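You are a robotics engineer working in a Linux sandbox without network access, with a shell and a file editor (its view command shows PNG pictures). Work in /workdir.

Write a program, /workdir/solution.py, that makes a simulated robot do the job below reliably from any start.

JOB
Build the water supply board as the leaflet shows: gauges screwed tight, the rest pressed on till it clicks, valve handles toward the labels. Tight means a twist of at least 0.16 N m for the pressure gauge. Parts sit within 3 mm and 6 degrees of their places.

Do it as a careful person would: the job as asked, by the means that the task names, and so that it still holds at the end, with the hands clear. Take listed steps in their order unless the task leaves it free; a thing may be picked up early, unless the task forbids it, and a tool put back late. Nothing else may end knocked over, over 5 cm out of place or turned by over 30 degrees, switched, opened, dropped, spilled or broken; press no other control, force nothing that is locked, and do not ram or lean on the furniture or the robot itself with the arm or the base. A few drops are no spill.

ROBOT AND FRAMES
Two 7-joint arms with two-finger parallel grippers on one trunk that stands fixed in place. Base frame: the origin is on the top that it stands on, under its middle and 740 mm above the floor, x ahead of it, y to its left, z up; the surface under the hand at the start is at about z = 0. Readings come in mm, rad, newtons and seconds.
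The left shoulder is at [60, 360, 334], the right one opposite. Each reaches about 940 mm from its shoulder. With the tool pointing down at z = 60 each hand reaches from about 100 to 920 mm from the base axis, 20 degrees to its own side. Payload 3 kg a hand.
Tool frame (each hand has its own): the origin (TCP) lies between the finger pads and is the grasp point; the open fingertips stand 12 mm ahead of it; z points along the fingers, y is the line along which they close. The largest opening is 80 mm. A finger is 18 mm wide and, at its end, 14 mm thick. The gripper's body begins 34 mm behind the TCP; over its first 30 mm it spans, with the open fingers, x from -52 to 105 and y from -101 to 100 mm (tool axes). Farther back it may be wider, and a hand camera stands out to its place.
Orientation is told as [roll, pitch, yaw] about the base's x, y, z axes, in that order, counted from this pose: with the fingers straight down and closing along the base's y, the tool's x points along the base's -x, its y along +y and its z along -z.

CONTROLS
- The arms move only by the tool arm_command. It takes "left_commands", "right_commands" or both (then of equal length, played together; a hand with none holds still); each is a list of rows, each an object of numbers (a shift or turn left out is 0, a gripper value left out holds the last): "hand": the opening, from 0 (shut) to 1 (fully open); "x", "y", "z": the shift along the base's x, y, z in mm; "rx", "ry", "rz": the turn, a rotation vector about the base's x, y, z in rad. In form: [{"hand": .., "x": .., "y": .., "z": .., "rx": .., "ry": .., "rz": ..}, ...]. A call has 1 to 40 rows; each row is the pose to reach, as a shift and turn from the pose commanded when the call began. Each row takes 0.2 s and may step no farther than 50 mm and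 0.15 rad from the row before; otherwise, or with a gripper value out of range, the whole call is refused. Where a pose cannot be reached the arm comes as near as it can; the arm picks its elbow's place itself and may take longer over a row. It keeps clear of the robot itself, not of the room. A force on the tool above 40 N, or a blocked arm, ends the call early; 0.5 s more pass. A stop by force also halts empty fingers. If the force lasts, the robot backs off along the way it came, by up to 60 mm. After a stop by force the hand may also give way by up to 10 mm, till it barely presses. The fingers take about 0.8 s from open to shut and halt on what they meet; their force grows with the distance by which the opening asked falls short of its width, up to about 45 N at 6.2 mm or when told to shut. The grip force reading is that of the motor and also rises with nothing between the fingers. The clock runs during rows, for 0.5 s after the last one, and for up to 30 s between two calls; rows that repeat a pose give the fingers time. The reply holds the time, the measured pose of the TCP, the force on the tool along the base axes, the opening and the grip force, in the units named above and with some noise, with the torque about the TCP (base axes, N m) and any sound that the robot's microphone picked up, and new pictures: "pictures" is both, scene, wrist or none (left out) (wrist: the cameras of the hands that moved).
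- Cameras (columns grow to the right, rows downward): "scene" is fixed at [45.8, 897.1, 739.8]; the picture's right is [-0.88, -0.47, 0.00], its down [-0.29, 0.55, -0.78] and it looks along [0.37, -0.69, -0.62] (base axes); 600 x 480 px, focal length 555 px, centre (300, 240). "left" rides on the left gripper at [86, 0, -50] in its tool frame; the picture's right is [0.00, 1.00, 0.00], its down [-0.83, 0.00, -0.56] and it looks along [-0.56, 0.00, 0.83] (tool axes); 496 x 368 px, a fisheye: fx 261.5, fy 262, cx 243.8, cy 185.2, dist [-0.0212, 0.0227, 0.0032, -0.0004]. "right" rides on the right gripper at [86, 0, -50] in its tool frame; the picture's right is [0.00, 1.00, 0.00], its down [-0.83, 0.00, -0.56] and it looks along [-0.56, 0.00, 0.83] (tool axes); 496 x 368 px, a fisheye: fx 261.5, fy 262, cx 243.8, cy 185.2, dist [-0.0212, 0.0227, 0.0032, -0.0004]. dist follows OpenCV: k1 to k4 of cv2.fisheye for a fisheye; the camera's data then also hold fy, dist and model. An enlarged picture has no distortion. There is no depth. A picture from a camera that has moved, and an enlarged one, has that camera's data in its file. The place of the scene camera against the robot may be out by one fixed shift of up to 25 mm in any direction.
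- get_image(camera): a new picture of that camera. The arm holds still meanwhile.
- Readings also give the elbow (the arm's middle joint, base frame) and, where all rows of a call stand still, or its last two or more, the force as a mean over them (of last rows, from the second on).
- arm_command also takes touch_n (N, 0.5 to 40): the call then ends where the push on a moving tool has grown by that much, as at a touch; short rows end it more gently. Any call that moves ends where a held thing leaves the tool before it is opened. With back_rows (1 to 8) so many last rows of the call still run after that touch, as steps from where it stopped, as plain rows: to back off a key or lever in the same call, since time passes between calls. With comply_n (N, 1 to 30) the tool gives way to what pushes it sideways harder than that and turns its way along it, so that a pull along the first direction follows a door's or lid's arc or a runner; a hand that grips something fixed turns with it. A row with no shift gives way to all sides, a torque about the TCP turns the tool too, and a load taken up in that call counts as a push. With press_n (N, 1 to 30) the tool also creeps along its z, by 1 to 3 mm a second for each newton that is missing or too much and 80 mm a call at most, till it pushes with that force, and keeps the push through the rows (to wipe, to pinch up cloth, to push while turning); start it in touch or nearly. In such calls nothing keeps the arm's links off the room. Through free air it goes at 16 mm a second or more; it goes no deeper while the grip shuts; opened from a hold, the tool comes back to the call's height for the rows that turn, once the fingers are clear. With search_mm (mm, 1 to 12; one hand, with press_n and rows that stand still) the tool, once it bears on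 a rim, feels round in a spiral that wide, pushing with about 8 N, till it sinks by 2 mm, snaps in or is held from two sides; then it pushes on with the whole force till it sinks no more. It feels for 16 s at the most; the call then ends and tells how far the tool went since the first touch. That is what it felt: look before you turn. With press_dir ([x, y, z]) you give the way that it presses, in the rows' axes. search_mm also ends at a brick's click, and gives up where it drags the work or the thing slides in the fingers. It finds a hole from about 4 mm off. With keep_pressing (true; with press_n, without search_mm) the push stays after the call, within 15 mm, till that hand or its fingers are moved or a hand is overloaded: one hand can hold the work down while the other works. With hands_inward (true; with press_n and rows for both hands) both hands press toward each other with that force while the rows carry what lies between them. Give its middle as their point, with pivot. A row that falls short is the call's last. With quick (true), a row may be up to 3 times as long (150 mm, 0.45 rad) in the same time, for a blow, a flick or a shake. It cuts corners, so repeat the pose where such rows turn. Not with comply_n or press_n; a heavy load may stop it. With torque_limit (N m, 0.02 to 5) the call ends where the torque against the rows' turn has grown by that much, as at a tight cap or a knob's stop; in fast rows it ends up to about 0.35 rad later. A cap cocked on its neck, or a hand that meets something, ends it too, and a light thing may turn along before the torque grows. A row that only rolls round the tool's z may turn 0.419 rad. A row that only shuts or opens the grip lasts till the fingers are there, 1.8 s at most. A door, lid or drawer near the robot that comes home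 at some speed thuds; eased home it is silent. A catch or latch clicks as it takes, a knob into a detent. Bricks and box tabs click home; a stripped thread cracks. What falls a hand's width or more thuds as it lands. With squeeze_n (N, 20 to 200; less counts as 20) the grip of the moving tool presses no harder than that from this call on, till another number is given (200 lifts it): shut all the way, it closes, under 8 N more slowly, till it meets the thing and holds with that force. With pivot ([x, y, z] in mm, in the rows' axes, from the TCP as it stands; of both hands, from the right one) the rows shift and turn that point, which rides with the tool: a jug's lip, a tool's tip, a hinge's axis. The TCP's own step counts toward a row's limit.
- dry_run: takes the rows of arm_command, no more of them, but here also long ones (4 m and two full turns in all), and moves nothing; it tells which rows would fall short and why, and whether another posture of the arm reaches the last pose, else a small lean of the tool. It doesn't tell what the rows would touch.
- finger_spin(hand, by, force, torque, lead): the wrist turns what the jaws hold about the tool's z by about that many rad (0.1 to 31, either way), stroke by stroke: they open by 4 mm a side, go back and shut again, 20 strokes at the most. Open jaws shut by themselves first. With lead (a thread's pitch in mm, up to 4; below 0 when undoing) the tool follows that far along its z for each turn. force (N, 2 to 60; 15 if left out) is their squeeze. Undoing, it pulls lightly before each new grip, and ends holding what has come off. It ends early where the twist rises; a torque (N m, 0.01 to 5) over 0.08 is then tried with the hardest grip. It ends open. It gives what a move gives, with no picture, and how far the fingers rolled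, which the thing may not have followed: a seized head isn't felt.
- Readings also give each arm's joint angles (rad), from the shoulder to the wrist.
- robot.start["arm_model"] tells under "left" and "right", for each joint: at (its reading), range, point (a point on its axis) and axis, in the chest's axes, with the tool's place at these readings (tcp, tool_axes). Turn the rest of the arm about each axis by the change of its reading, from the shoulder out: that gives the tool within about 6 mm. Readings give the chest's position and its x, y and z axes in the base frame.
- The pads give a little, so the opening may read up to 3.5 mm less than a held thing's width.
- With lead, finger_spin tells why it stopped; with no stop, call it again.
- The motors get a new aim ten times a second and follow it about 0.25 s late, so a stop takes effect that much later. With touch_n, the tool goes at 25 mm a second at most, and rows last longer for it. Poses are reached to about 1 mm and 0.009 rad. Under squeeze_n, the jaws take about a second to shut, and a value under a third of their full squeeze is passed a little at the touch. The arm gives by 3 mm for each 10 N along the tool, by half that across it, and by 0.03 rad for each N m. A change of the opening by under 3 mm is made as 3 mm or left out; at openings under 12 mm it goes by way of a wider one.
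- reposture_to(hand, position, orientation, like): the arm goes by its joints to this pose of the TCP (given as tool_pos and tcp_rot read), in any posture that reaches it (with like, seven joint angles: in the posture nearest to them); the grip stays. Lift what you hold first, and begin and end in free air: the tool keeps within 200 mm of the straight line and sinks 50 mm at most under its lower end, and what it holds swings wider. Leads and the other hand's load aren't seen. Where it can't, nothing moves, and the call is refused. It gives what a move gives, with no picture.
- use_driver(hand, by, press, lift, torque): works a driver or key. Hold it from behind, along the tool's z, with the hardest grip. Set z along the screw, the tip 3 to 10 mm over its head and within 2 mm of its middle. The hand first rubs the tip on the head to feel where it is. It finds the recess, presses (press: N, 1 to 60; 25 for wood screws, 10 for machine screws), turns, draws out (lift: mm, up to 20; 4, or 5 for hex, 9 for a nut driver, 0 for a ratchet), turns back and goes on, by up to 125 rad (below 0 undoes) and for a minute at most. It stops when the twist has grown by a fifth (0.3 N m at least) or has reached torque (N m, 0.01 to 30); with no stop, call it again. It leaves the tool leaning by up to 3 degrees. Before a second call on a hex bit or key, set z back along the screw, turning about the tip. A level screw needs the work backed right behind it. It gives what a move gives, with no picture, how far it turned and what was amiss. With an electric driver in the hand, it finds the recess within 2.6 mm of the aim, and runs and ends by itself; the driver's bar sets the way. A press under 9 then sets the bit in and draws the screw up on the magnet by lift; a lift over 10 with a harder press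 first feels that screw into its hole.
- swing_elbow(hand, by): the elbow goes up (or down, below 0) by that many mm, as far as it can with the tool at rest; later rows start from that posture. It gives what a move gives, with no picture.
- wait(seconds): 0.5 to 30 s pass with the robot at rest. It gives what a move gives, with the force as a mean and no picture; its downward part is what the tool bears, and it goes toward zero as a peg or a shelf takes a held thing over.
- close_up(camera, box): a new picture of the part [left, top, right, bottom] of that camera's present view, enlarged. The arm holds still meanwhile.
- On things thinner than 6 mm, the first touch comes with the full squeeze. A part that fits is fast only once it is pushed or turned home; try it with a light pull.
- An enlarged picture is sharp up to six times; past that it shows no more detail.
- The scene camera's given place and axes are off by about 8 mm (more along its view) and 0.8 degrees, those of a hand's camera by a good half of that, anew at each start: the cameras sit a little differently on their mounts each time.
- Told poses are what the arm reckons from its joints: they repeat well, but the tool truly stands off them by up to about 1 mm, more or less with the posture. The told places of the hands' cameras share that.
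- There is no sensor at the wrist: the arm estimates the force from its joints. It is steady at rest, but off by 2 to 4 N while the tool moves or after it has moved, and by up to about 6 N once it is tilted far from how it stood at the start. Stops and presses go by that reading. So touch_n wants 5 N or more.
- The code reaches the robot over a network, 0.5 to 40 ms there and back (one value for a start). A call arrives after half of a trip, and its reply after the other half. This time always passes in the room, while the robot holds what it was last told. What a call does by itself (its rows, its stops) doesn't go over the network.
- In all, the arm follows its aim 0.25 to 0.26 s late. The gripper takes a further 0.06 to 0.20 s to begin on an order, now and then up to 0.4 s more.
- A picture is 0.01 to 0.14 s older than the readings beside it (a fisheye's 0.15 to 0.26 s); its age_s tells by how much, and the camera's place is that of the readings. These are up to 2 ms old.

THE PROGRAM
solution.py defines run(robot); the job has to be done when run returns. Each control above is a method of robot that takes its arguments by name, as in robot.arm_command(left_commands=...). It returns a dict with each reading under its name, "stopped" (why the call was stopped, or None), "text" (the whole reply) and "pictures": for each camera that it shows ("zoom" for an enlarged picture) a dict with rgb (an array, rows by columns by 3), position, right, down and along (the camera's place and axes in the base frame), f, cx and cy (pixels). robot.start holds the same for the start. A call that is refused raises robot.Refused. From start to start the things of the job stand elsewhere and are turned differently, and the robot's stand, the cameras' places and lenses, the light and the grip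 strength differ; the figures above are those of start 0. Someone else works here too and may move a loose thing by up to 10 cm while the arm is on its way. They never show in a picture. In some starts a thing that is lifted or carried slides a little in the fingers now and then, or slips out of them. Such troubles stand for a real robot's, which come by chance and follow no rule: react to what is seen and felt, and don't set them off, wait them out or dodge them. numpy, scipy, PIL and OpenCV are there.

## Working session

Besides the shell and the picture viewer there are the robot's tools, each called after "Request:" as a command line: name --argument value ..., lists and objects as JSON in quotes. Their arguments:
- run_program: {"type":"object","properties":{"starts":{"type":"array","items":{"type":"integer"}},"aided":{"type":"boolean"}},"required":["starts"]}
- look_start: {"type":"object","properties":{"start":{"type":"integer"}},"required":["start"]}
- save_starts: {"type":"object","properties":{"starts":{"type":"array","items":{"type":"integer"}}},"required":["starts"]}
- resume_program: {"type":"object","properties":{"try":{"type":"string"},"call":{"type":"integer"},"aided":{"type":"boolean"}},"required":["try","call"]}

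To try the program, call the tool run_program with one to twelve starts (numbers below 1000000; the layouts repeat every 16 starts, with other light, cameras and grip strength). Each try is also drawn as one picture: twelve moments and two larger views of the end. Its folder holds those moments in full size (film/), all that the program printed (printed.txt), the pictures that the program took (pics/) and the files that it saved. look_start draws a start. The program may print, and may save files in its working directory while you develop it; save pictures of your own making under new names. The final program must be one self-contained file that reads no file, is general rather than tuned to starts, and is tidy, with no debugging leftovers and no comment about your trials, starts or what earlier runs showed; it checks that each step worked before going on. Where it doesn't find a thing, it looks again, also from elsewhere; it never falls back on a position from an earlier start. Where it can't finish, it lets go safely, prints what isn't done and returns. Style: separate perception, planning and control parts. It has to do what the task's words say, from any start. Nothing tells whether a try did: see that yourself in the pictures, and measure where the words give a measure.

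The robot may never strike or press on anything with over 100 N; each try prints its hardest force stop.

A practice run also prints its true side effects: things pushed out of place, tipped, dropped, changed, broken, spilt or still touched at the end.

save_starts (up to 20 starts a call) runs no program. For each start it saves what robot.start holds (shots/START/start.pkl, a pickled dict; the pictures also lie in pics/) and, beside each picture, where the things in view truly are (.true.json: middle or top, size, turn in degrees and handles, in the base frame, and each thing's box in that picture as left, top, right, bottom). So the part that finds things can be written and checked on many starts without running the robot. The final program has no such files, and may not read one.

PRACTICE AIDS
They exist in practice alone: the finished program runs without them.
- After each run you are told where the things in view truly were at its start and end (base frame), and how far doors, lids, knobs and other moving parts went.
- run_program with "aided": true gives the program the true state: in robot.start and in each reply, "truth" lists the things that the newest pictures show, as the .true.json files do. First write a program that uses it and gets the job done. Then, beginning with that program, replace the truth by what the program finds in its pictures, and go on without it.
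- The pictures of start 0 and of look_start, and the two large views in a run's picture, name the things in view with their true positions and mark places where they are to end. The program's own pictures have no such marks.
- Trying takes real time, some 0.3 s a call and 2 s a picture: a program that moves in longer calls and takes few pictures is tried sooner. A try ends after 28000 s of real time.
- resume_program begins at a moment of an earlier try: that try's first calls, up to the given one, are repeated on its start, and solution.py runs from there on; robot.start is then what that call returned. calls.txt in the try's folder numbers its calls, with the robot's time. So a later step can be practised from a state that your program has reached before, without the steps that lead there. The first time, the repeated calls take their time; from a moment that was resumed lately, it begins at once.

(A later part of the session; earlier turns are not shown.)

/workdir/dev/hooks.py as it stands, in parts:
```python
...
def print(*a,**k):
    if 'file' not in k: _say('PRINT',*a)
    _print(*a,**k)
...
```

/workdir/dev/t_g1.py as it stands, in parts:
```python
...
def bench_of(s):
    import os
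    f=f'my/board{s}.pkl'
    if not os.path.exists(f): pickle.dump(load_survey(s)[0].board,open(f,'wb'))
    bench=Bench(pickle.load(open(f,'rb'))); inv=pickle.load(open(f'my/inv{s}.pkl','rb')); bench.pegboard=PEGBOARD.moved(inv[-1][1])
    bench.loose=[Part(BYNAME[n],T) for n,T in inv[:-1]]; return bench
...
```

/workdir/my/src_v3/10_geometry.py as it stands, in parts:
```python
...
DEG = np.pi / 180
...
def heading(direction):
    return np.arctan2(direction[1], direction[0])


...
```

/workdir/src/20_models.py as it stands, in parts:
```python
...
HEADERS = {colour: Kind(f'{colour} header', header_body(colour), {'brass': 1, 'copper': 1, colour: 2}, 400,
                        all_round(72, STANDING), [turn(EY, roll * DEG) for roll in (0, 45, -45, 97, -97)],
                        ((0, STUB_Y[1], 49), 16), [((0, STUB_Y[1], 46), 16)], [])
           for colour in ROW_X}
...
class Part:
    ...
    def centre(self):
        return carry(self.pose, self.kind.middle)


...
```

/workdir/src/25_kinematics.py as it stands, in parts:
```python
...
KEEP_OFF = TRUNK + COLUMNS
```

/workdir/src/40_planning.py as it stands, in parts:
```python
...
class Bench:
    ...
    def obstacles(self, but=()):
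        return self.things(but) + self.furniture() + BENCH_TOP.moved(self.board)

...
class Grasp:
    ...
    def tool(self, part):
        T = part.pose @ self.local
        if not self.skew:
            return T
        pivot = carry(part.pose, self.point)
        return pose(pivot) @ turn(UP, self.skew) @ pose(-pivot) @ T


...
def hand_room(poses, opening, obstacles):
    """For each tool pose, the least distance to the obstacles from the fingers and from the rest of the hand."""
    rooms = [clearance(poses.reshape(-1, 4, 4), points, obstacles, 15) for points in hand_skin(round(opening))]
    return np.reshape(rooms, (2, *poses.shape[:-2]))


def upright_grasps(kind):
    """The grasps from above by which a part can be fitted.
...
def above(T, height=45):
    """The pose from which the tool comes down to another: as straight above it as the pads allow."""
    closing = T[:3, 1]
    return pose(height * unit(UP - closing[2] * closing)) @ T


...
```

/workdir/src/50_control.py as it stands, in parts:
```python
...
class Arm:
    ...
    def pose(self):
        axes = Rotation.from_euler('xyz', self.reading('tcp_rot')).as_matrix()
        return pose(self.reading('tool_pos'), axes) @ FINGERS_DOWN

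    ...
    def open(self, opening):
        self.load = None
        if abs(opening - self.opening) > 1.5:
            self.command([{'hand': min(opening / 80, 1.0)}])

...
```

```bash
cd /workdir && cat src/50_control.py
```

```text
# ======================================================================================================
# Control
# ======================================================================================================

class Setback(Exception):
    """A step didn't go as planned. where is the spot that needs another look, if there is one."""

    def __init__(self, message, where=None):
        super().__init__(message)
        self.where = where


class Refusal(Setback):
    """The robot refused a call."""


class Rig:
    """The robot, its latest readings, and the number of clicks that it has heard."""

    def __init__(self, robot):
        self.robot, self.readings, self.clicks, self.arms = robot, dict(robot.start), 0, {}
        self.arms = {hand: Arm(self, hand) for hand in HANDS}

    def call(self, control, **arguments):
        try:
            reply = getattr(self.robot, control)(**arguments)
        except self.robot.Refused as refusal:
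            raise Refusal(f'{control} was refused: {refusal}') from refusal
        self.readings.update(reply)
        self.clicks += any(sound in str(reply.get('heard')) for sound in ('snap', 'click'))
        for arm in self.arms.values():
            arm.check_hold()
        return reply

    def body(self):
        return sum((arm_body(arm.hand, arm.joints) + hand_body(arm.opening).moved(arm.pose)
                    for arm in self.arms.values()), TRUNK)


class Arm:
    """One arm with its hand and camera, and the kind of part that it holds, by which grasp."""

    def __init__(self, rig, hand):
        self.rig, self.hand = rig, hand
        self.load, self.grasp = None, None
        self.trail, self.way = [], None
        self.calibration, self.chance = Calibration(), np.random.default_rng(0)
        self.lens = View(rig.call('get_image', camera=hand)['pictures'][hand], np.eye(4), self.calibration)

    def reading(self, name):
        return np.array(self.rig.readings[f'{self.hand}_{name}'], float)

    @property
    def pose(self):
        axes = Rotation.from_euler('xyz', self.reading('tcp_rot')).as_matrix()
        return pose(self.reading('tool_pos'), axes) @ FINGERS_DOWN

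    @property
    def joints(self):
        return self.reading('joint angles')

    @property
    def opening(self):
        return float(self.reading('grip_width'))

    @property
    def part(self):
        return Part(self.load, self.pose @ inverse(self.grasp.local))

    def picture(self, scenery=NOTHING):
        reply = self.rig.call('get_image', camera=self.hand)
        return View(reply['pictures'][self.hand], self.pose, self.calibration, self.rig.body() + scenery)

    def sight(self, scenery=NOTHING):
        """The camera as it now stands, without a new picture."""
        self.lens.tool, self.lens.cover = self.pose, self.rig.body() + scenery
        self.lens.update()
        return self.lens

    def close_up(self, centre, half, scenery=NOTHING):
        """A picture of all within half of a point, enlarged unless that fills the view."""
        middle = self.sight().project(centre).clip(20, self.lens.size - 20)
        radius = self.lens.focal[0] * np.arctan(half / np.linalg.norm(centre - self.lens.eye))
        if radius > 175:
            return self.picture(scenery)
        box = np.r_[(middle - radius).clip(0, None), np.minimum(middle + radius, self.lens.size)]
        reply = self.rig.call('close_up', camera=self.hand, box=[int(round(edge)) for edge in box])
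        return View(reply['pictures']['zoom'], self.pose, self.calibration, self.rig.body() + scenery)

    def check_hold(self):
        if self.load and self.opening < 3:
            lost, self.load = self.part, None
            raise Setback(f'the {lost.kind.name} slipped out of the {self.hand} hand', lost.centre)

    def command(self, rows, **options):
        return self.rig.call('arm_command', **{f'{self.hand}_commands': rows}, **options)

    def rows(self, path, step):
        """Rows that lead the tool straight through the poses, at most step apart."""
        start, rows = self.pose, []
        for a, b in zip([start, *path], path):
            move, rotation = difference(a, b)
            count = int(max(np.linalg.norm(move), 200 * np.linalg.norm(rotation)) / step) + 1
            for share in np.arange(1, count + 1) / count:
                T = pose(share * move + a[:3, 3]) @ turn(rotation, share) @ pose(axes=a[:3, :3])
                values = np.concatenate(difference(start, T)).tolist()
                rows.append(dict(zip(('x', 'y', 'z', 'rx', 'ry', 'rz'), values)))
        return rows

    def can_follow(self, path):
        reply = self.rig.call('dry_run', **{f'{self.hand}_commands': self.rows(path, 30)})
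        return not any('fall short' in key for key in reply)

    def short_of(self, T):
        return np.linalg.norm(T[:3, 3] - self.pose[:3, 3])

    def move(self, *path, step=20):
        """Goes straight through the poses in free air. A jolt as it lifts off something doesn't end that."""
        for _ in range(4):
            start, rows = self.pose, self.rows(path, step)
            stopped = self.command(rows + rows[-1:])['stopped']
            if stopped and rows[0]['z'] > 1 and self.short_of(start) < 4:
                continue
            if stopped or self.short_of(path[-1]) < 1.5:
                break
            path = path[-1:]
        if self.short_of(path[-1]) > 8:
            raise Setback(f'the {self.hand} hand was held up')

    def feel(self, T, force=8):
        """Goes slowly toward a pose, till it touches something. Returns how far it stopped short."""
        self.command(self.rows([T], max(2.5, self.short_of(T) / 36)), touch_n=force)
        return self.short_of(T)

    def rise_to(self, height):
        self.move(shift(z=height - self.pose[2, 3]) @ self.pose)

    def leave(self):
        """Goes back up the way by which it came down."""
        if self.way:
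            entry, over, _ = self.way.poses
            lifted = above(self.pose, max(0.0, over[2, 3] - self.pose[2, 3]))
            self.move(lifted, pose(entry[:3, 3], lifted[:3, :3]))
            self.way = None

    def travel(self, space, goal):
        """Goes by its joints to a posture. Returns whether it got there."""
        for attempt in range(4):
            route = space.route(self.joints, goal, self.chance, direct=attempt == 0)
            if route is None:
                return False
            for start, end in zip([self.joints, *route], route):
                self.trail.append(self.joints)
                if not self.swing(start, end):
                    break
            else:
                return True
        return False

    def step_back(self):
        """Retraces its last swing. Returns whether there was one."""
        return bool(self.trail) and self.swing(self.joints, self.trail.pop())

    def swing(self, start, end):
        """Goes from one posture to another in short steps. Returns whether it could keep to that line."""
        line = np.linspace(start, end, int(np.abs(end - start).max() / 0.8) + 2)
        for last, posture in zip(line, line[1:]):
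            if np.ptp(ball_centres(self.hand, np.array([self.joints, last])), axis=0).max() > 55:
                return False
            T = tool_pose(self.hand, posture)
            try:
                reply = self.rig.call('reposture_to', hand=self.hand, position=T[:3, 3].tolist(),
                                      orientation=roll_pitch_yaw(T @ FINGERS_DOWN).tolist(), like=posture.tolist())
            except Refusal:
                return False
            if reply['stopped'] and self.short_of(T) > 10:
                raise Setback(f'the {self.hand} arm was stopped: {reply["stopped"]}')
        return True

    def open(self, opening):
        self.load = None
        if abs(opening - self.opening) > 1.5:
            self.command([{'hand': min(opening / 80, 1.0)}])

    def shut(self):
        """Shuts the fingers with their whole force."""
        self.command([{'hand': 0.0}] * 2)

    def take(self, part, grasp):
        """Feels its way to a part, and grips it."""
        T = grasp.tool(part)
        if self.feel(T) > 2.5:
            raise Setback(f'the {self.hand} hand touched something on its way to the {part.kind.name}', part.centre)
        self.shut()
        width = self.opening
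        if not -3.5 < width - grasp.width < 3.5 + 24 * abs(grasp.skew):
            self.open(grasp.opening)
            raise Setback(f'the {self.hand} hand shut to {width:.0f} mm on the {part.kind.name}', part.centre)
        if width > grasp.width + 3.5:
            grasp = replace(grasp, local=inverse(part.pose) @ T, width=width, upright=False)
        self.load, self.grasp = part.kind, replace(grasp, skew=0.0, spare=12.0)

    def let_go(self):
        """Lowers what it holds till that bears on something, lets go and rises clear."""
        start = self.pose
        self.feel(shift(z=-start[2, 3]) @ start, 10)
        self.open(self.grasp.opening)
        self.move(pose(start[:3, 3], self.pose[:3, :3]))

    def press(self, force, seconds, **options):
        """Presses straight down."""
        self.command([{'z': 0.0}] * int(seconds / 0.2), press_n=force, press_dir=[0, 0, -1], **options)

    def shove(self, depth):
        """Adds a short push to a press, for what takes more than a steady press may give."""
        self.command([{'z': -depth}, {'z': -depth}, {'z': 3.0}])

    def ease(self):
        """Takes the push off what the tool bears on."""
        for _ in range(3):
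            push = self.reading('force')[2]
            if push < 6:
                return
            self.command([{'z': 0.3 * (push - 2)}])

    def screw(self, angle, torque):
        """Screws what stands between the fingers in, or out. Returns how far it turned, and whether it got tight."""
        self.load, turned = None, 0.0
        for _ in range(4):
            reply = self.rig.call('finger_spin', hand=self.hand, by=angle - turned, force=20, torque=torque,
                                  lead=np.copysign(GAUGE_PITCH, angle))
            turned += np.copysign(float(reply.get('fingers rolled', 0)), angle)
            if reply['stopped'] or abs(turned) > abs(angle) - 0.2:
                break
        return turned, 'rose to the torque' in reply['text']

    def twist(self, angle, torque):
        """Turns slowly about the vertical, unless that takes more than the torque."""
        T = self.pose
        T[:3] = np.c_[turn(UP, angle)[:3, :3] @ T[:3, :3], T[:3, 3]]
        self.command(self.rows([T], 4), torque_limit=torque)
```

```bash
cd /workdir && cat src/60_job.py
```

```text
# ======================================================================================================
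# The job
# ======================================================================================================

class Crew:
    """The two arms at the bench: one works while the other keeps out of the way."""

    def __init__(self, robot):
        self.rig = Rig(robot)
        self.arms, self.bench = self.rig.arms, None

    def space(self, arm):
        other = self.arms[OTHER[arm.hand]]
        if self.bench is None:
            return Space(arm.hand, NOTHING, other.joints, floor=360)
        obstacles = self.bench.obstacles() + (other.part.body if other.load else NOTHING)
        space = Space(arm.hand, obstacles, other.joints, self.bench.lane())
        return space.carrying(arm.load, arm.grasp) if arm.load else space

    def travel(self, arm, posture):
        return arm.travel(self.space(arm), posture)

    def park(self, arm):
        while joint_distance(arm.joints, PARKED) > 0.2 and not self.travel(arm, PARKED):
            if not arm.step_back():
                raise Setback(f'the {arm.hand} arm found no way to its rest')
        arm.trail.clear()

    def rest(self):
        for arm in self.arms.values():
            self.park(arm)

    def use(self, hand):
        self.park(self.arms[OTHER[hand]])
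        return self.arms[hand]

    def can_start(self, arm, way):
        """Brings an arm to the start of a way. Returns whether it is there and can follow the way."""
        return self.travel(arm, way.posture) and arm.can_follow(way.poses[1:])

    def come_down(self, arm, ways):
        """Brings an arm over the end of the first way that it can follow. Returns that end, or None."""
        for way in itertools.islice(ways, 6):
            if self.can_start(arm, way):
                arm.way = way
                arm.move(way.poses[1])
                return way.poses[2]
        return None


class Scout:
    """Looks about, and keeps what is known of the bench up to date."""

    def __init__(self, crew):
        self.crew, self.pitches = crew, itertools.cycle((210, 210, 170))

    @property
    def bench(self):
        return self.crew.bench

    def scenery(self):
        return self.bench.furniture() if self.bench else NOTHING

    def aim(self, arm, points, distance, earlier=(), blockers=NOTHING, **limits):
        """Brings the arm's camera to where it sees the points. Returns whether it could."""
        other = self.crew.arms[OTHER[arm.hand]]
        blockers += self.scenery() + TRUNK + arm_body(other.hand, other.joints)
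        posture = plan_look(self.crew.space(arm), arm.joints, points, distance, blockers,
                            [view.eye for view in earlier], **limits)
        arm.open(80)
        return posture is not None and self.crew.travel(arm, posture)

    def get_bearings(self):
        """Finds the board, and learns from its labels how the cameras really sit."""
        for arm in self.crew.arms.values():
            arm.rise_to(max(430, arm.pose[2, 3]))
        for hand, (x, y) in itertools.product(HANDS, ((330, 0), (400, 200), (400, -200))):
            arm = self.crew.use(hand)
            if not self.aim(arm, np.array([(x, y, 0.0)]), 530, elevations=(72, 86)):
                continue
            board = find_board(arm.picture())
            if board is None:
                continue
            self.crew.bench = Bench(board)
            views = [view for hand in HANDS for view in self.view_labels(self.crew.use(hand))]
            self.bench.board, scores = calibrate(board, views)
            if np.median(scores) > 0.6:
                return
            self.crew.bench = None
        raise Setback('the board was not found')

    def view_labels(self, arm):
        side, views = SIDE[arm.hand], []
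        for y, distance, azimuth in ((0, 400, 180), (110, 210, 180), (-100, 210, 180), (-100, 210, 270),
                                     (0, 400, 270), (110, 210, 90), (0, 380, 90), (0, 210, 30)):
            centre = carry(self.bench.board, (-40, side * y, BOARD_TOP))
            if self.aim(arm, centre[None], distance, azimuths=[side * azimuth + k for k in (0, -20, 20)]):
                views.append(arm.close_up(centre, 0.68 * distance))
        return views

    def search(self, near=None):
        """Looks for the parts that are missing: near a point first, then all over the bench."""
        for around in ([] if near is None else [near]) + [None]:
            if any(map(self.bench.missing, KINDS_OF_PART)):
                self.survey(around)

    def survey(self, around):
        """Looks over the bench, or over all near a point, square by square and from two sides."""
        bench, pitch = self.bench, next(self.pitches)
        tiles = [Tile(centre + BOARD_TOP * UP, pitch / 2, bench.furniture() + TRUNK)
                 for centre in bench.grid(pitch, pitch / 2) if around is None or np.abs(centre - around)[:2].max() < 250]
        for hand in HANDS:
            for tile in sorted(tiles, key=lambda tile: -SIDE[hand] * tile.centre[1]):
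                for _ in range(3 if SIDE[hand] * tile.centre[1] > -60 else 0):
                    if tile.is_seen() or not self.aim(self.crew.use(hand), tile.unseen(), 2 * pitch, tile.views,
                                                      elevations=(62, 78)):
                        break
                    arm = self.crew.arms[hand]
                    sight = arm.sight(self.scenery())
                    for other in tiles:
                        if other is tile or other.gains_by(sight):
                            other.add(arm.close_up(other.centre, other.half + 60, self.scenery()))
        self.interpret([tile for tile in tiles if tile.views], around is None)

    def interpret(self, tiles, is_whole):
        """Brings the list of loose parts up to date from the tiles of a survey."""
        if not tiles:
            return
        bench = self.bench
        bench.loose = [part for part in bench.loose
                       if not (part.kind in FITTINGS and any(tile.holds(part.centre) for tile in tiles))]
        views = [view for tile in tiles for view in tile.views]
        centres = np.array([tile.centre for tile in tiles])
        middle = (centres.min(0) + centres.max(0)) / 2
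        overview = Patch(middle, np.abs(centres - middle).max() + 200, 5, views, bench.things()).merge()
        if is_whole:
            found = find_pegboard(overview, views, BOARD_BASE.moved(bench.board) + bench.furniture())
            bench.pegboard = NOTHING if found is None else PEGBOARD.moved(found)
        bench.loose += find_parts(overview, views, bench.things(), filter(bench.missing, HEADERS.values()))
        for tile in tiles:
            bench.loose += tile.parts(views, bench.things(), FITTINGS)

    def examine(self, part, hand):
        """Looks at a loose part and its neighbours from close by. Returns the part as it is now known."""
        bench, kind = self.bench, part.kind
        tile = Tile(part.centre, kind.radius + 45, NOTHING)
        standing = sum((other.body for other in bench.fitted.values()), NOTHING)
        for hand, distance in itertools.product((hand, OTHER[hand]), (210, 210, 310)):
            if len(tile.views) < 2:
                arm = self.crew.use(hand)
                if self.aim(arm, carry(part.pose, kind.samples), distance + kind.radius, tile.views, standing):
                    tile.add(arm.close_up(tile.centre, tile.half + 45, self.scenery()))
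        if not tile.views:
            return part
        kinds = FITTINGS if kind in FITTINGS else [kind]
        bench.loose = [other for other in bench.loose if not (other.kind in kinds and tile.holds(other.centre))]
        found = tile.parts(tile.views, bench.things(), kinds)
        bench.loose += found
        alike = [other for other in found if other.kind is kind]
        if not alike:
            raise Setback(f'the {kind.name} is no longer where it was', part.centre)
        return min(alike, key=lambda other: np.linalg.norm(other.centre - part.centre))

    def recheck(self, arm, part):
        """Takes a last look at a loose part from just over it."""
        view = arm.close_up(part.centre, part.kind.radius + 15, self.scenery())
        T, score = fit_pose(part.kind.body, part.pose, [view], self.bench.things([part]).near(part.centre, 200),
                            (3, 3, 0.3, 0.001, 0.001, 0.1), (4, 3, 2, 1.2))
        if score < 0.25:
            raise Setback(f'the {part.kind.name} has moved', part.centre)
        part.pose = T

    def check_grip(self, arm, *helpers):
        """Sees how the part really lies in a hand. Returns that hand's view of it."""
        part = arm.part
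        views = [each.close_up(part.centre, part.kind.radius + 25) for each in (arm, *helpers)]
        T, score = fit_held(part, arm.pose, views, self.bench.things().near(part.centre, 100))
        if score > 0.25:
            arm.grasp = replace(arm.grasp, local=inverse(T) @ arm.pose)
        return views[0], score > 0.25

    def sight_seat(self, arm, place):
        """The pose that the held part is to get, as the hand's camera sees it from just over the place."""
        view, is_sure = self.check_grip(arm)
        if not is_sure:
            raise Setback(f'the {place.kind.name} sits badly in the {arm.hand} hand')
        seat = find_seat(self.bench, place, view, arm.part.body)
        return seat @ turn(UP, heading((inverse(seat) @ arm.part.pose)[:3, 0])) if place.kind.is_round else seat

    def inspect(self, arm, place):
        """The pose of a place as the hand's camera sees it, and that of the part on it or None."""
        part = self.bench.fitted[place]
        view = arm.close_up(part.centre, part.kind.radius + 25)
        seat = find_seat(self.bench, place, view)
        others = self.bench.things([part]).near(part.centre, 200)
        spread = (0.4, 0.4, 5, 1e-4, 1e-4, 1e-4 if part.kind.is_round else 0.2)
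        T, score = max((fit_pose(part.kind.body, shift(z=height) @ seat, [view], others, spread, (8, 5, 3, 2, 1.2))
                        for height in (0, 10)), key=lambda fit: fit[1])
        return seat, T if score > 0.22 else None


class Handler:
    """Picks parts up, passes them from hand to hand and puts them down."""

    def __init__(self, crew, scout):
        self.crew, self.scout, self.bench, self.tried = crew, scout, crew.bench, []

    def picks(self, part, finals=None):
        """Ways to pick a part up: those first that haven't been tried."""
        spare = []
        for pick in plan_picks(part, self.bench.obstacles([part]), finals):
            times = sum(map(pick.resembles, self.tried))
            if times == 0:
                yield pick
            elif times == 1:
                spare.append(pick)
        yield from spare

    def fetch(self, place):
        """Gets a part for the place into a hand, held so that it can be fitted. Returns that arm."""
        finals = seating_grasps(self.bench, place)
        for _ in range(5):
            part = self.scout.examine(*self.choose(place.kind, finals))
            arm = self.pick_up(self.picks(part, finals))
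            if arm:
                return arm if arm.grasp.upright else self.hand_over(arm, finals[OTHER[arm.hand]])
            self.make_room(part)
        raise Setback(f'no {place.kind.name} could be gripped')

    def choose(self, kind, finals):
        """The part to take next, and the hand to look at it with. Those near the board go while there is room."""
        finished = self.bench.finished()

        def rank(part):
            failures = sum(np.linalg.norm(pick.part.centre - part.centre) < 25 for pick in self.tried)
            return failures, finished.distance(part.centre, 2000)

        parts = sorted((part for part in self.bench.loose if part.kind is kind), key=rank)
        if not parts:
            raise Setback(f'no {kind.name} was found')
        pick = next((pick for part in parts for pick in self.picks(part, finals)), None)
        return (pick.part, pick.hand) if pick else (parts[0], nearer_hand(parts[0].centre))

    def pick_up(self, picks):
        """Lifts a part in the first of these ways that an arm can follow. Returns that arm, or None."""
        for pick in itertools.islice(picks, 6):
            self.tried.append(pick)
            arm, part = self.crew.use(pick.hand), pick.part
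            arm.open(pick.grasp.opening)
            if self.crew.come_down(arm, [pick.way]) is not None:
                self.scout.recheck(arm, part)
                arm.move(above(pick.grasp.tool(part), 38))
                arm.take(part, pick.grasp)
                self.bench.loose.remove(part)
                arm.leave()
                return arm
        return None

    def hand_over(self, giver, finals):
        """Passes the part to the other hand, which takes it from above. Returns that arm."""
        crew, taker = self.crew, self.crew.arms[OTHER[giver.hand]]
        taker.open(finals[0].opening)
        for meeting in itertools.islice(plan_meetings(self.bench, giver.hand, giver.grasp, finals, giver.joints), 8):
            if crew.can_start(giver, meeting.giving) and crew.can_start(taker, meeting.taking):
                break
            crew.park(taker)
        else:
            raise Setback('the hands found no way to meet')
        grasp, stand_off = meeting.grasp, taker.pose
        try:
            taker.move(taker.pose @ shift(z=20))
            self.scout.check_grip(giver, taker)
            if not taking_grasps([grasp], giver.grasp, 0.3):
                raise Setback(f'the {giver.load.name} has shifted too far to be passed on')
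            taker.move(giver.part.pose @ grasp.local @ shift(z=-38))
            taker.take(giver.part, grasp)
        except Setback:
            taker.move(taker.pose @ shift(z=-min(40.0, taker.short_of(stand_off))), stand_off)
            raise
        try:
            giver.open(giver.grasp.opening)
        finally:
            giver.move(giver.pose @ STAND_OFF)
        crew.park(giver)
        return taker

    def put_down(self, arm):
        """Lays the held part on a free spot from where it can be taken well."""
        bench, kind = self.bench, arm.load
        self.crew.use(arm.hand)
        self.scout.check_grip(arm)
        finals = seating_grasps(bench, next(p for p in PLACES if p.kind is kind and p not in bench.fitted))
        ways = plan_put_downs(bench, self.crew.space(arm), kind, arm.grasp, arm.pose[:3, 3], finals)
        T = self.crew.come_down(arm, ways)
        if T is None:
            raise Setback(f'there was no room to put the {kind.name} down')
        if arm.feel(shift(z=-8) @ T) > 13:
            arm.feel(shift(z=-8) @ T, 12)
        bench.loose.append(arm.part)
        arm.open(arm.grasp.opening)
        arm.leave()

    def make_room(self, part):
        """Moves a part that can't be taken as it lies to a free spot, or else one of its neighbours."""
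        for other in sorted(self.bench.loose, key=lambda other: np.linalg.norm(other.centre - part.centre)):
            if other.body.distance(part.centre, 200) < 130 and any(self.picks(other)):
                arm = self.pick_up(self.picks(part if other is part else self.examined(other)))
                if arm:
                    return self.put_down(arm)
                break
        raise Setback(f'the {part.kind.name} could not be gripped', part.centre)

    def examined(self, part):
        return self.scout.examine(part, nearer_hand(part.centre))

    def clear_board(self):
        """Moves aside the fittings that would be in the way, or out of reach, once the board is full."""
        for _ in range(8):
            part = next((part for part in self.bench.loose
                         if gets_shut_in(self.bench, part) and any(self.picks(part))), None)
            if part is None:
                return
            part = self.examined(part)
            if gets_shut_in(self.bench, part):
                self.make_room(part)


class Fitter:
    """Fits the parts, and makes good what goes wrong."""

    def __init__(self, crew, scout):
        self.crew, self.scout, self.bench = crew, scout, crew.bench
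        self.handler, self.fast, self.done = Handler(crew, scout), set(), set()
        self.old_clicks, self.turned = 0, {}

    def build(self):
        for step in STEPS:
            self.persist(self.handler.clear_board, 3)
            for place in step:
                if place.kind not in FITTINGS or HEADER_PLACES[place.row] in self.done:
                    self.persist(lambda: self.fit(place), 8)

    def persist(self, task, attempts):
        """Tries a task again after each setback, once the hands are free and all parts are accounted for."""
        trouble = None
        for _ in range(attempts):
            try:
                self.free_hands()
                if trouble:
                    self.scout.search(trouble.where)
                return task()
            except Setback as setback:
                print(f'Setback: {setback}.')
                trouble = setback

    def free_hands(self):
        for arm in self.crew.arms.values():
            arm.leave()
        for arm in self.crew.arms.values():
            if arm.load:
                self.handler.put_down(arm)

    def has_clicked(self):
        return self.crew.rig.clicks > self.old_clicks

    def fit(self, place):
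        """Puts a part on its place, unless one is there, and works on it till it is seen to be right."""
        arm = self.come_back(place) if place in self.bench.fitted else self.put_on(place)
        for _ in range(4):
            seat, found = self.scout.inspect(arm, place)
            if place.kind is not GAUGE and self.has_clicked():
                self.fast.add(place)
            if found is None and place not in self.fast:
                del self.bench.fitted[place]
                raise Setback(f'the {place.name} did not stay in its place', seat[:3, 3])
            askew = 0.0 if found is None else difference(seat, found)[1][2]
            if abs(askew) > 3.5 * DEG and place.kind in VALVES.values():
                self.straighten(arm, place, seat, askew)
            elif place in self.fast:
                self.done.add(place)
                return arm.leave()
            elif place.kind is GAUGE:
                self.screw_in(arm, place, found)
            else:
                self.push_home(arm, place, found)
            arm.rise_to(arm.way.poses[1][2, 3])
        raise Setback(f'the {place.name} is not yet as it should be')

    def come_over(self, arm, grasp, place):
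        ways = plan_seatings(self.bench, self.crew.space(arm), grasp, place, arm.joints)
        return self.crew.come_down(arm, sorted(ways, key=lambda way: way.cost)) is not None

    def come_back(self, place):
        """Brings an empty hand over a part that is on its place. Returns that arm."""
        for hand, grasps in seating_grasps(self.bench, place).items():
            if grasps:
                arm = self.crew.use(hand)
                arm.grasp = max(grasps, key=lambda grasp: grasp.merit)
                arm.open(arm.grasp.opening)
                if self.come_over(arm, arm.grasp, place):
                    return arm
        raise Setback(f'no arm could get back to the {place.name}')

    def put_on(self, place):
        """Fetches a part, presses it on its place as far as the grip allows and lets go. Returns the arm."""
        arm = self.handler.fetch(place)
        if not self.come_over(arm, arm.grasp, place):
            raise Setback(f'the {arm.hand} arm could not bring the {place.name} to its place')
        self.old_clicks = self.crew.rig.clicks
        try:
            self.set_on(arm, place)
            if not self.has_clicked():
                arm.press(8 if place.kind is GAUGE else 22, 2)
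            arm.ease()
            arm.open(arm.grasp.opening)
        finally:
            if not arm.load:
                self.bench.fitted[place] = Part(place.kind, self.bench.seat(place))
        arm.rise_to(arm.way.poses[1][2, 3])
        return arm

    def set_on(self, arm, place):
        for _ in range(3):
            T = self.line_up(arm, place)
            if self.enter_port(arm, T) if place.kind is GAUGE else self.slide_on(arm, place, T):
                return
            arm.rise_to(T[2, 3] + 45)
        raise Setback(f'the {place.name} would not go on')

    def line_up(self, arm, place):
        """Brings the held part just over its place. Returns the tool pose at which it will be home."""
        for _ in range(3):
            T = self.scout.sight_seat(arm, place) @ arm.grasp.local
            move, rotation = difference(above(T), arm.pose)
            arm.move(above(T))
            if np.linalg.norm(move) < 3 and np.linalg.norm(rotation) < 2 * DEG:
                break
        return T

    def slide_on(self, arm, place, T):
        """Lowers the held part toward the tool pose T. Returns whether it went well past the rim."""
        rim = T[2, 3] + place.rim - place.seat[2, 3]
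        arm.move(shift(z=rim + 8 - T[2, 3]) @ T)
        arm.feel(shift(z=-2) @ T)
        if arm.pose[2, 3] > rim - 7:
            arm.press(12, 1, search_mm=5)
            arm.ease()
        return arm.pose[2, 3] < rim - 7 or self.has_clicked()

    def enter_port(self, arm, T):
        """Touches a port's rim with the held gauge, and then lowers it in. Returns whether it went below the rim."""
        beside = T @ shift(y=5)
        arm.move(shift(z=16) @ beside)
        arm.feel(beside)
        rim = arm.pose[2, 3]
        arm.rise_to(rim + 3)
        arm.move(shift(z=rim + 3 - T[2, 3]) @ T)
        arm.feel(T)
        if arm.pose[2, 3] > rim - 2:
            arm.press(10, 1, search_mm=5)
            arm.ease()
        return arm.pose[2, 3] < rim - 2

    def push_home(self, arm, place, T):
        """Presses on the part at this pose with the fingertips, harder each time, till it clicks."""
        kind = place.kind
        top = pose(carry(T, (*kind.upright[0][:2], kind.height)), arm.pose[:3, :3]) @ shift(z=-FINGERTIP)
        arm.move(shift(z=10) @ top)
        arm.shut()
        arm.feel(shift(z=-3) @ top)
        for depth in (0, 3, 5, 7, 9):
            if not self.has_clicked():
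                arm.press(30, 2)
                if depth:
                    arm.shove(depth)
                arm.ease()
        arm.move(shift(z=10) @ top)
        arm.open(arm.grasp.opening)

    def grip_on_place(self, arm, place, T):
        """Grips the part that stands at this pose from straight above."""
        part = Part(place.kind, T)
        tool = pose(carry(T, arm.grasp.point), axes_from(-UP, arm.pose[:3, 0]))
        arm.move(shift(z=30) @ tool)
        arm.take(part, replace(arm.grasp, local=inverse(T) @ tool, width=place.kind.upright[1]))
        arm.load = None

    def straighten(self, arm, place, seat, askew):
        self.grip_on_place(arm, place, seat)
        arm.twist(-askew, 0.4)
        arm.open(arm.grasp.opening)

    def screw_in(self, arm, place, T):
        """Screws a gauge that stands in its port tight. One that binds too early is taken out again."""
        self.grip_on_place(arm, place, T)
        arm.press(8, 1.6)
        turned, is_tight = arm.screw(30, GAUGE_TORQUE)
        self.turned[place] = self.turned.get(place, 0) + turned
        if is_tight and self.turned[place] > GAUGE_TURNS:
            self.fast.add(place)
        elif is_tight:
            arm.screw(-self.turned.pop(place) - 2 * np.pi, 2 * GAUGE_TORQUE)
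            arm.shut()
            arm.load = GAUGE
            del self.bench.fitted[place]
            raise Setback(f'the {place.name} bound before it was home')
        arm.open(arm.grasp.opening)


def run(robot):
    done = set()
    crew = Crew(robot)
    try:
        scout = Scout(crew)
        scout.get_bearings()
        scout.search()
        fitter = Fitter(crew, scout)
        done = fitter.done
        fitter.build()
        fitter.persist(crew.rest, 3)
        for arm in crew.arms.values():
            if arm.load:
                arm.let_go()
    except Setback as setback:
        print(f'Gave up: {setback}.')
    left = [place.name for place in PLACES if place not in done]
    print(f'Not done: {", ".join(left)}.' if left else 'The water supply board is built.')
```

```bash
cd /workdir && cat dev/t_j1.py dev/hooks.py dev/mk.sh dev/sumj.sh; ls dev my runs
```

```text
# the whole job's decisions, offline, with ideal arms
import sys; argv=sys.argv; __name__='x'
exec(open('/workdir/dev/t_g1.py').read())
class FArm:
    def __init__(s,h): s.hand=h; s.load=None; s.joints=HOME; s.pose=np.eye(4)
    def leave(s): pass
    def open(s,w): s.load=None
    def feel(s,T,f=8): s.pose=shift(z=8)@T; print('        put at',s.part.centre.round()); return 8
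    part=Arm.part
class FCrew:
    def __init__(s,bench): s.bench=bench; s.arms={h:FArm(h) for h in HANDS}
    def use(s,h): return s.arms[h]
    def space(s,arm): return Space(arm.hand,s.bench.obstacles(),PARKED,s.bench.lane()).carrying(arm.load,arm.grasp)
    def come_down(s,arm,ways):
        w=next(iter(ways),None); return w and w.poses[2]
class FScout:
    def examine(s,p,h): return p
    def check_grip(s,*a): pass
    def search(s,*a): pass
def pick_up(self,picks):
    pk=next(picks,None)
    if not pk: return None
    self.tried.append(pk); arm=self.crew.arms[pk.hand]; arm.load,arm.grasp=pk.part.kind,replace(pk.grasp,skew=0,spare=12); arm.pose=pk.way.poses[0]; arm.joints=pk.way.posture
    self.bench.loose.remove(pk.part); print('     pick',pk.part.kind.name,pk.part.centre.round().astype(int)[:2],gdesc(pk)); return arm
def hand_over(self,giver,finals):
    mt=next(plan_meetings(self.bench,giver.hand,giver.grasp,finals,giver.joints),None)
    if not mt: raise Setback('no meeting')
    t=self.crew.arms[OTHER[giver.hand]]; t.load,t.grasp=giver.load,mt.grasp; giver.load=None; t.joints=mt.taking.posture; return t
def fit(self,place):
    arm=self.handler.fetch(place); ways=list(plan_seatings(self.bench,self.crew.space(arm),arm.grasp,place,arm.joints))
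    if not ways: raise Setback('no seating')
    w=min(ways,key=lambda w:w.cost); print(f'  {place.name} {arm.hand} cost {w.cost:.1f} t {time.process_time()-T0:.0f}',flush=True)
    arm.load=None; self.bench.fitted[place]=Part(place.kind,self.bench.seat(place)); self.done.add(place)
Handler.pick_up=pick_up; Handler.hand_over=hand_over; Fitter.fit=fit
_p=Fitter.persist; Fitter.persist=lambda s,t,n:_p(s,t,min(n,2))
for s in map(int,argv[1:]):
    bench=bench_of(s); print('start',s,bench.board[:2,3].round()); T0=time.process_time()
    bench.loose=[p for p in bench.loose if not (s==2 and np.linalg.norm(p.centre[:2]-(313,50))<5)]
    f=Fitter(FCrew(bench),FScout()); f.build(); print('start',s,'done',len(f.done),'t',round(time.process_time()-T0),flush=True)


# ---- development hooks ----
import pickle as _pk, time as _tm, functools as _ft, traceback as _tb
np.set_printoptions(precision=1,suppress=True,linewidth=200)
_LOG=[]; _CALLS=[]; _FITS=[]; _T0=_tm.time(); _S={'t':0,'n':0,'truth':None,'depth':0}
_F=open('log.txt','w')
_KINDS={'hot ball valve':VALVES['red'],'cold ball valve':VALVES['blue'],'brass end stop':STOP,'pressure gauge':GAUGE,'hot water header':HEADERS['red'],'cold water header':HEADERS['blue']}
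def _say(*a): print('%4d %5.0f %5.0f'%(_S['n'],_S['t'],_tm.time()-_T0),' '*_S['depth'],*a,file=_F,flush=True)
_print=print
def print(*a,**k):
    if 'file' not in k: _say('PRINT',*a)
    _print(*a,**k)
_call=Rig.call
def _logged(self,control,**a):
    class R:
        Refused=self.robot.Refused
    robot=self.robot
    def f(**a):
        try: r=getattr(robot,control)(**a)
        except robot.Refused as e:
            _CALLS.append((_S['n'],control,a,None)); _say('[refused]',control,str(e)[:200],np.round(a.get('like',[]),2).tolist()); raise
        _S['n']+=1; _CALLS.append((_S['n'],control,a,{k:v for k,v in r.items() if k not in('pictures','text','truth')}))
        _S['t']=r.get('time_s',_S['t'])
        if control in('get_image','close_up'):
            pic=list(r['pictures'].values())[0]; _S['truth']=r.get('truth')
            _LOG.append(dict(pic=pic,cam=a['camera'],tag=control,n=_S['n'],state={k:v for k,v in {**self.readings,**r}.items() if k.startswith(('left_','right_'))},truth=r.get('truth')))
            pic['index']=len(_LOG)-1
        else:
            odd=[f'{k}: {str(v)[:130]}' for k,v in r.items() if 'short' in k or 'reach' in k or k=='heard' or (k=='stopped' and v)]
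            if control=='finger_spin' or 'search_mm' in a: odd.append(' | '.join(l for l in r['text'].split('\n') if not l.startswith(('left_','right_','chest','time')))[:400])
            if odd: _say('[%s]'%control,*odd)
        return r
    setattr(R,control,staticmethod(f)); self.robot=R
    try: return _call(self,control,**a)
    finally: self.robot=robot
Rig.call=_logged
_vinit=View.__init__
def _vi(self,picture,*a,**k):
    _vinit(self,picture,*a,**k); self.index=picture.get('index')
View.__init__=_vi
def _tilt(T): return angle_between(T[:3,2],UP)/DEG
def _vs_truth(p):
    ts=[t for t in _S['truth'] or [] if _KINDS.get(t['name']) is p.kind]
    if not ts: return ''
    t=min(ts,key=lambda t:np.linalg.norm(p.centre-t['centre']))
    return f"err{p.centre-t['centre']} tilt {_tilt(p.pose):.0f}/{t['tilt']}"+(f" turn {t.get('yaw')}" if p.kind in VALVES.values() and t['tilt']<20 else '')
def _d(x):
    if isinstance(x,Part): return f'<{x.kind.name} {x.centre.round().astype(int).tolist()} t{_tilt(x.pose):.0f}>'
    if isinstance(x,Arm): return x.hand
    if isinstance(x,(Place,Kind)): return x.name
    if isinstance(x,Grasp): return f"{'UP' if x.upright else 'side'} w{x.width:.0f}+{x.spare:.0f} at{x.local[:3,3]} m{x.merit:.1f}"+(' SKEW' if x.skew else '')
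    if isinstance(x,np.ndarray): return str(x[:3,3])+f't{min(_tilt(x),180-_tilt(x)):.0f}' if x.shape==(4,4) else str(x) if x.size<8 else ''
    if isinstance(x,(float,np.floating)): return f'{x:.2f}'
    if isinstance(x,tuple): return '('+' '.join(map(_d,x))+')'
    if isinstance(x,list) and x and isinstance(x[0],float): return str(np.array(x))
    if isinstance(x,(str,int,bool,np.bool_)) or x is None: return str(x)
    return ''
def _trace(cls,name,after=None,enter=True):
    f=getattr(cls,name)
    @_ft.wraps(f)
    def g(self,*a,**k):
        head=' '.join(filter(None,[name,_d(self),*map(_d,a),*[f'{n}={_d(v)}' for n,v in k.items()]]))
        if enter: _say(head)
        _S['depth']+=1
        try: r=f(self,*a,**k)
        except Setback as e:
            _S['depth']-=1
            if not hasattr(e,'told'): e.told=True; _say(head,'!!',e)
            raise
        _S['depth']-=1
        if after or not enter: _say('=' if enter else head+' =',_d(r),after(self,r,*a) if after else '')
        return r
    setattr(cls,name,g)
def _state(arm,*a): return f"at {arm.pose[:3,3]} F{arm.reading('force')} w{arm.opening:.1f}"
for _n in ('take','feel','press','shove','ease','screw','shut','twist','let_go'): _trace(Arm,_n,_state,False)
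for _n in ('fetch','pick_up','hand_over','put_down','make_room','clear_board'): _trace(Handler,_n)
for _n in ('fit','set_on','push_home','screw_in','straighten','come_back'): _trace(Fitter,_n)
_trace(Scout,'get_bearings',lambda s,r:f'{s.bench.board[:3,3]} {heading(s.bench.board[:3,0])/DEG:.2f}')
_trace(Scout,'survey',lambda s,r,*a:' '.join(map(_d,s.bench.loose)))
_trace(Scout,'examine',lambda s,r,*a:_vs_truth(r)+f' c{r.certainty:.2f}')
_trace(Scout,'recheck',lambda s,r,arm,p:_vs_truth(p)+' '+_S['fit'],False)
_trace(Scout,'check_grip',lambda s,r,arm,*a:_d(arm.grasp)+' '+_vs_truth(arm.part)+' '+_S['fit'],False)
_trace(Scout,'sight_seat',lambda s,r,arm,pl:f"off{(r-s.bench.seat(pl))[:3,3]} "+_S['fit'],False)
_trace(Scout,'inspect',lambda s,r,arm,pl:_vs_truth(Part(pl.kind,r[0]))+' '+_S['fit'],False)
_swing=Arm.swing
def _sw(self,a,b):
    r=_swing(self,a,b)
    if not r and _CALLS[-1][3] is not None: _say('swing left its line',self.hand,self.joints,a,b)
    return r
Arm.swing=_sw
_travel=Arm.travel
def _tr(self,space,goal):
    r=_travel(self,space,goal)
    if not r: _say('travel failed',self.hand,self.joints,goal)
    return r
Arm.travel=_tr
_fit_pose=fit_pose
def fit_pose(body,T,views,others,spread,*a,**k):
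    import sys
    r=_fit_pose(body,T,views,others,spread,*a,**k); who=sys._getframe(1).f_code.co_name
    who="inspect" if who=="<genexpr>" and sys._getframe(2).f_code.co_name=="inspect" else who
    if who in("recheck","find_seat","inspect"): _note(who,body,T,views,others,r)
    return r
_fit_held=fit_held
def fit_held(part,tool,views,others,*a,**k):
    r=_fit_held(part,tool,views,others,*a,**k); _note('held',part.kind.body,part.pose,views,others,r,tool=tool); return r
def _plain(b): return [(s.colour,s.corners,s.frame,s.half,s.is_round) for s in b.solids]
def _note(who,body,T,views,others,r,**more):
    c=body.centres.mean(0); rot=difference(T,r[0])[1]/DEG
    _S['fit']=f'#{len(_FITS)} s{r[1]:.2f} d{carry(r[0],c)-carry(T,c)} r{rot}'
    _FITS.append(dict(who=who,body=_plain(body),T=T,T1=r[0],score=r[1],others=_plain(others),views=[(v.index,v.calibration.offset.copy(),v.calibration.cast,_plain(v.cover)) for v in views],**more))
_interpret=Scout.interpret
def _int(self,tiles,*a):
    _SURVEYS.append(dict(board=self.bench.board,tiles=[(t.centre,[v.index for v in t.views]) for t in tiles],cal={h:(x.calibration.offset,x.calibration.cast) for h,x in self.crew.arms.items()}))
    return _interpret(self,tiles,*a)
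_SURVEYS=[]; Scout.interpret=_int
_fit=Fitter.fit
def _snap(self,place):
    b=self.bench
    _SNAPS.append(dict(n=_S['n'],place=PLACES.index(place),board=b.board,peg=_plain(b.pegboard),loose=[(p.kind.name,p.pose) for p in b.loose],fitted={PLACES.index(k):p.pose for k,p in b.fitted.items()},done=[PLACES.index(p) for p in self.done],cal={h:(x.calibration.offset,x.calibration.cast) for h,x in self.crew.arms.items()}))
    _pk.dump(_SNAPS,open('snaps.pkl','wb'))
    return _fit(self,place)
_SNAPS=[]; Fitter.fit=_snap
_run=run
def run(robot):
    try: _run(robot)
    except Exception: _say(_tb.format_exc()); raise
    finally:
        for e in _LOG: e['pic']=dict(e['pic'],rgb=cv2.imencode('.png',np.ascontiguousarray(e['pic']['rgb']))[1])
        _pk.dump(dict(log=_LOG,calls=_CALLS,fits=_FITS,surveys=_SURVEYS),open('job.pkl','wb'))
#!/bin/bash
cd /workdir; cat src/*.py dev/hooks.py "$@" > solution.py; python -m py_compile solution.py && wc -l solution.py
cat "$@" | grep -B1 "put at\|Setback\|done\|Error" | grep -v "cost\|^--" | sed 's/  */ /g' | awk '/put at/{printf " ->%s\n",substr($0,8);next} /pick/{printf "%s",$0;next}{print}' | cut -c1-120
dev:
cal_off.py
data.py
ed.py
hooks.py
jb.py
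k1.py
lg.py
lib.py
mk.sh
odd.py
prof.py
r1.py
r2.py
sheet.py
sumj.sh
sv.py
t_b1.py
t_b2.py
t_b3.py
t_b4.py
t_b5.py
t_b6.py
t_b7.py
t_c1.py
t_c2.py
t_c3.py
t_c4.py
t_c5.py
t_c6.py
t_c7.py
t_cal.py
t_d1.py
t_f1.py
t_g1.py
t_g2.py
t_g3.py
t_g4.py
t_g5.py
t_h1.py
t_h2.py
t_h3.py
t_h4.py
t_j1.py
t_k.py
t_m1.py
t_p1.py
t_p10.py
t_p11.py
t_p2.py
t_p3.py
t_p4.py
t_p5.py
t_p6.py
t_p7.py
t_p8.py
t_p9.py
t_r1.py
t_r2.py
t_s.py
x1.py
x10.py
x11.py
x12.py
x13.py
x2.py
x3.py
x4.py
x5.py
x6.py
x7.py
x8.py
x9.py
x_base.py
x_kin.py
x_view.py
xk.py

my:
R.pkl
a.txt
b.txt
board0.pkl
board1.pkl
board10.pkl
board11.pkl
board12.pkl
board13.pkl
board14.pkl
board15.pkl
board2.pkl
board3.pkl
board4.pkl
board5.pkl
board6.pkl
board7.pkl
board8.pkl
board9.pkl
brd.png
c1.png
cal.pkl
cal16.pkl
cal2.py
calviews.pkl
ga.txt
gb.txt
inv0.pkl
inv1.pkl
inv10.pkl
inv11.pkl
inv12.pkl
inv13.pkl
inv14.pkl
inv15.pkl
inv2.pkl
inv3.pkl
inv4.pkl
inv5.pkl
inv6.pkl
inv7.pkl
inv8.pkl
inv9.pkl
leaf.png
m0.png
m1.png
m2.png
m3.png
new_plan.py
o.png
p14.txt
s0.png
sheet.png
src_v1
src_v2
src_v3
t.py
truths.py

runs:
002_start7
003_start7
004_start7
005_start7
006_start7
007_start7
008_start0
008_start5
009_start1
009_start10
009_start11
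009_start12
009_start13
009_start2
009_start3
009_start4
009_start6
009_start7
009_start8
009_start9
010_start14
010_start15
011_start7
012_start7
013_start7
014_start7
015_start7
016_start7
017_start7
018_start7
019_start7
020_start7
021_start7
022_start7
023_start0
024_start1
024_start2
024_start3
024_start4
024_start5
024_start6
024_start7
024_start8
025_start10
025_start11
025_start12
025_start13
025_start14
025_start15
025_start6
025_start9
026_start4
027_start4
028_start4
029_start1
029_start3
029_start5
```

```bash
cd /workdir && cat dev/t_g1.py dev/t_g5.py; cat > dev/t_g6.py <<'EOF'
import sys; argv=sys.argv; __name__='x'
exec(open('/workdir/dev/t_g1.py').read())
for s in map(int,argv[1:]):
    bench=bench_of(s); print('start',s,bench.board[:2,3].round())
    for part in bench.loose:
        if part.kind in HEADERS.values():
            obs=bench.obstacles([part])+KEEP_OFF
            print(part.kind.name,part.centre.round(),'yaw',round(heading(part.pose[:3,0])/DEG))
            for g in upright_grasps(part.kind):
                T=g.tool(part)
                print('   z',g.local[:3,2].round(2),'x',g.local[:3,0].round(2),'body room',hand_room(T,g.opening+6-g.spare,part.body).round(1),'obst',hand_room(T,g.opening,obs).round(1),
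                  'above',hand_room(np.array([above(T,h) for h in (12,26,45)]),g.opening,obs+part.body).min().round(1))
EOF
export OMP_NUM_THREADS=1 OPENBLAS_NUM_THREADS=1; python dev/t_g6.py 1 2
```

```text
exec(open('/workdir/dev/lib.py').read()); exec(open('/workdir/dev/sv.py').read())
BYNAME={k.name:k for k in KINDS.values()}
def bench_of(s):
    import os
    f=f'my/board{s}.pkl'
    if not os.path.exists(f): pickle.dump(load_survey(s)[0].board,open(f,'wb'))
    bench=Bench(pickle.load(open(f,'rb'))); inv=pickle.load(open(f'my/inv{s}.pkl','rb')); bench.pegboard=PEGBOARD.moved(inv[-1][1])
    bench.loose=[Part(BYNAME[n],T) for n,T in inv[:-1]]; return bench
def gdesc(p):
    g=p.grasp; T=p.way.poses[-1]; e=(p.way.poses[0]-p.way.poses[1])[:3,3].round().astype(int).tolist()
    return f"{p.hand[0]} {'UP' if g.upright else 'side'} w{g.width:.0f}+{g.spare:.0f} at{g.local[:3,3].round().astype(int).tolist()} tilt{angle_between(T[:3,2],-UP)/DEG:.0f} m{g.merit:.1f}"+(' SKEW' if g.skew else '')+(f' e{e}' if e!=[0,0,65] else '')
if __name__=='__main__':
  for s in map(int,sys.argv[1:]):
    bench=bench_of(s); print('start',s,bench.board[:2,3].round()); T0=time.process_time()
    for place in PLACES:
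            t0=time.process_time(); finals=seating_grasps(bench,place); t1=time.process_time()
            cands=sorted([p for p in bench.loose if p.kind is place.kind],key=lambda p:bench.finished().distance(p.centre[None],500)[0])
            for part in cands:
                pk=next(plan_picks(part,bench.obstacles([part]),finals),None)
                if pk: break
                a=next(plan_picks(part,bench.obstacles([part])),None)
                print('    ! no pick',part.kind.name,part.centre.round(),round(tilt_of(part.pose)),'any:',a and gdesc(a))
            t2=time.process_time(); m=''
            bench.loose.remove(part)
            if pk and not pk.grasp.upright:
                mt=next(plan_meetings(bench,pk.hand,pk.grasp,finals[OTHER[pk.hand]],pk.way.posture),None)
                m='! NO MEETING' if mt is None else f"meet{mt.giving.poses[0][:3,3].round().astype(int).tolist()} x{abs(pk.grasp.local[:3,1]@mt.grasp.local[:3,1]):.2f} m{mt.grasp.merit:.1f}"
            print(f"  {place.kind.name:11s} {len(finals['left']):2d}/{len(finals['right']):2d}",part.centre.round().astype(int)[:2],gdesc(pk) if pk else '! NONE',m,f'{t1-t0:.1f} {t2-t1:.1f} {time.process_time()-t2:.1f}',flush=True)
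            bench.fitted[place]=Part(place.kind,bench.seat(place))
import sys; argv=sys.argv; __name__='x'
exec(open('/workdir/dev/t_g1.py').read())
seen=set()
for s in map(int,argv[1:]):
    bench=bench_of(s); key=tuple((bench.board[:2,3]/5).round().astype(int)*5)
    if key in seen: continue
    seen.add(key); bench.loose=[]; bench.pegboard=NOTHING; out=[]
    for place in PLACES:
        f=seating_grasps(bench,place)
        def ys(h): return ','.join(str(round((heading(g.local[:3,0])/DEG+180)%360-180)) for g in f[h]) if 0<len(f[h])<8 and place.kind in VALVES.values() else len(f[h])
        out.append(f"{ys('left')}/{ys('right')}"); bench.fitted[place]=Part(place.kind,bench.seat(place))
    print(s,bench.board[:2,3].round(),' '.join(out),flush=True)
start 1 [ 330. -104.]
red header [ 360. -377.   32.] yaw 85
   z [-0.  0. -1.] x [ 1. -0. -0.] body room [ 3. 15.] obst [15. 15.] above 6.3
   z [-0.34  0.   -0.94] x [ 0.94 -0.   -0.34] body room [ 0.9 15. ] obst [15.  10.6] above 6.0
   z [ 0.34  0.   -0.94] x [ 0.94 -0.    0.34] body room [ 0.9 15. ] obst [15.   2.9] above 6.0
   z [ 0. -0. -1.] x [-1.  0. -0.] body room [ 3. 15.] obst [15. 15.] above 6.3
   z [-0.34 -0.   -0.94] x [-0.94  0.    0.34] body room [ 0.9 15. ] obst [15. 15.] above 6.0
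   z [ 0.34 -0.   -0.94] x [-0.94  0.   -0.34] body room [ 0.9 15. ] obst [15.   7.3] above 6.0
blue header [ 306. -446.   32.] yaw 93
   z [-0.  0. -1.] x [ 1. -0. -0.] body room [ 3. 15.] obst [15. 15.] above 6.3
   z [-0.34  0.   -0.94] x [ 0.94 -0.   -0.34] body room [ 0.9 15. ] obst [15.   2.8] above 6.0
   z [ 0.34  0.   -0.94] x [ 0.94 -0.    0.34] body room [ 0.9 15. ] obst [15. 15.] above 6.0
   z [ 0. -0. -1.] x [-1.  0. -0.] body room [ 3. 15.] obst [15. 15.] above 6.3
   z [-0.34 -0.   -0.94] x [-0.94  0.    0.34] body room [ 0.9 15. ] obst [15.   4.2] above 6.0
   z [ 0.34 -0.   -0.94] x [-0.94  0.   -0.34] body room [ 0.9 15. ] obst [15. 15.] above 6.0
start 2 [ 280. -155.]
red header [ 228. -474.   32.] yaw 98
   z [-0.  0. -1.] x [ 1. -0. -0.] body room [ 3. 15.] obst [15. 15.] above 6.3
   z [-0.34  0.   -0.94] x [ 0.94 -0.   -0.34] body room [ 0.9 15. ] obst [15.   1.6] above -13.8
   z [ 0.34  0.   -0.94] x [ 0.94 -0.    0.34] body room [ 0.9 15. ] obst [15. 15.] above 6.0
   z [ 0. -0. -1.] x [-1.  0. -0.] body room [ 3. 15.] obst [15. 15.] above 6.3
   z [-0.34 -0.   -0.94] x [-0.94  0.    0.34] body room [ 0.9 15. ] obst [15.   1.6] above -13.8
   z [ 0.34 -0.   -0.94] x [-0.94  0.   -0.34] body room [ 0.9 15. ] obst [15.  -0.5] above 1.5
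blue header [ 263. -597.   32.] yaw -107
   z [-0.  0. -1.] x [ 1. -0. -0.] body room [ 3. 15.] obst [15. 15.] above 6.3
   z [-0.34  0.   -0.94] x [ 0.94 -0.   -0.34] body room [ 0.9 15. ] obst [15. 15.] above 6.0
   z [ 0.34  0.   -0.94] x [ 0.94 -0.    0.34] body room [ 0.9 15. ] obst [15. 15.] above 6.0
   z [ 0. -0. -1.] x [-1.  0. -0.] body room [ 3. 15.] obst [15. 15.] above 6.3
   z [-0.34 -0.   -0.94] x [-0.94  0.    0.34] body room [ 0.9 15. ] obst [15. 15.] above 6.0
   z [ 0.34 -0.   -0.94] x [-0.94  0.   -0.34] body room [ 0.9 15. ] obst [15.  11.3] above 6.0
```

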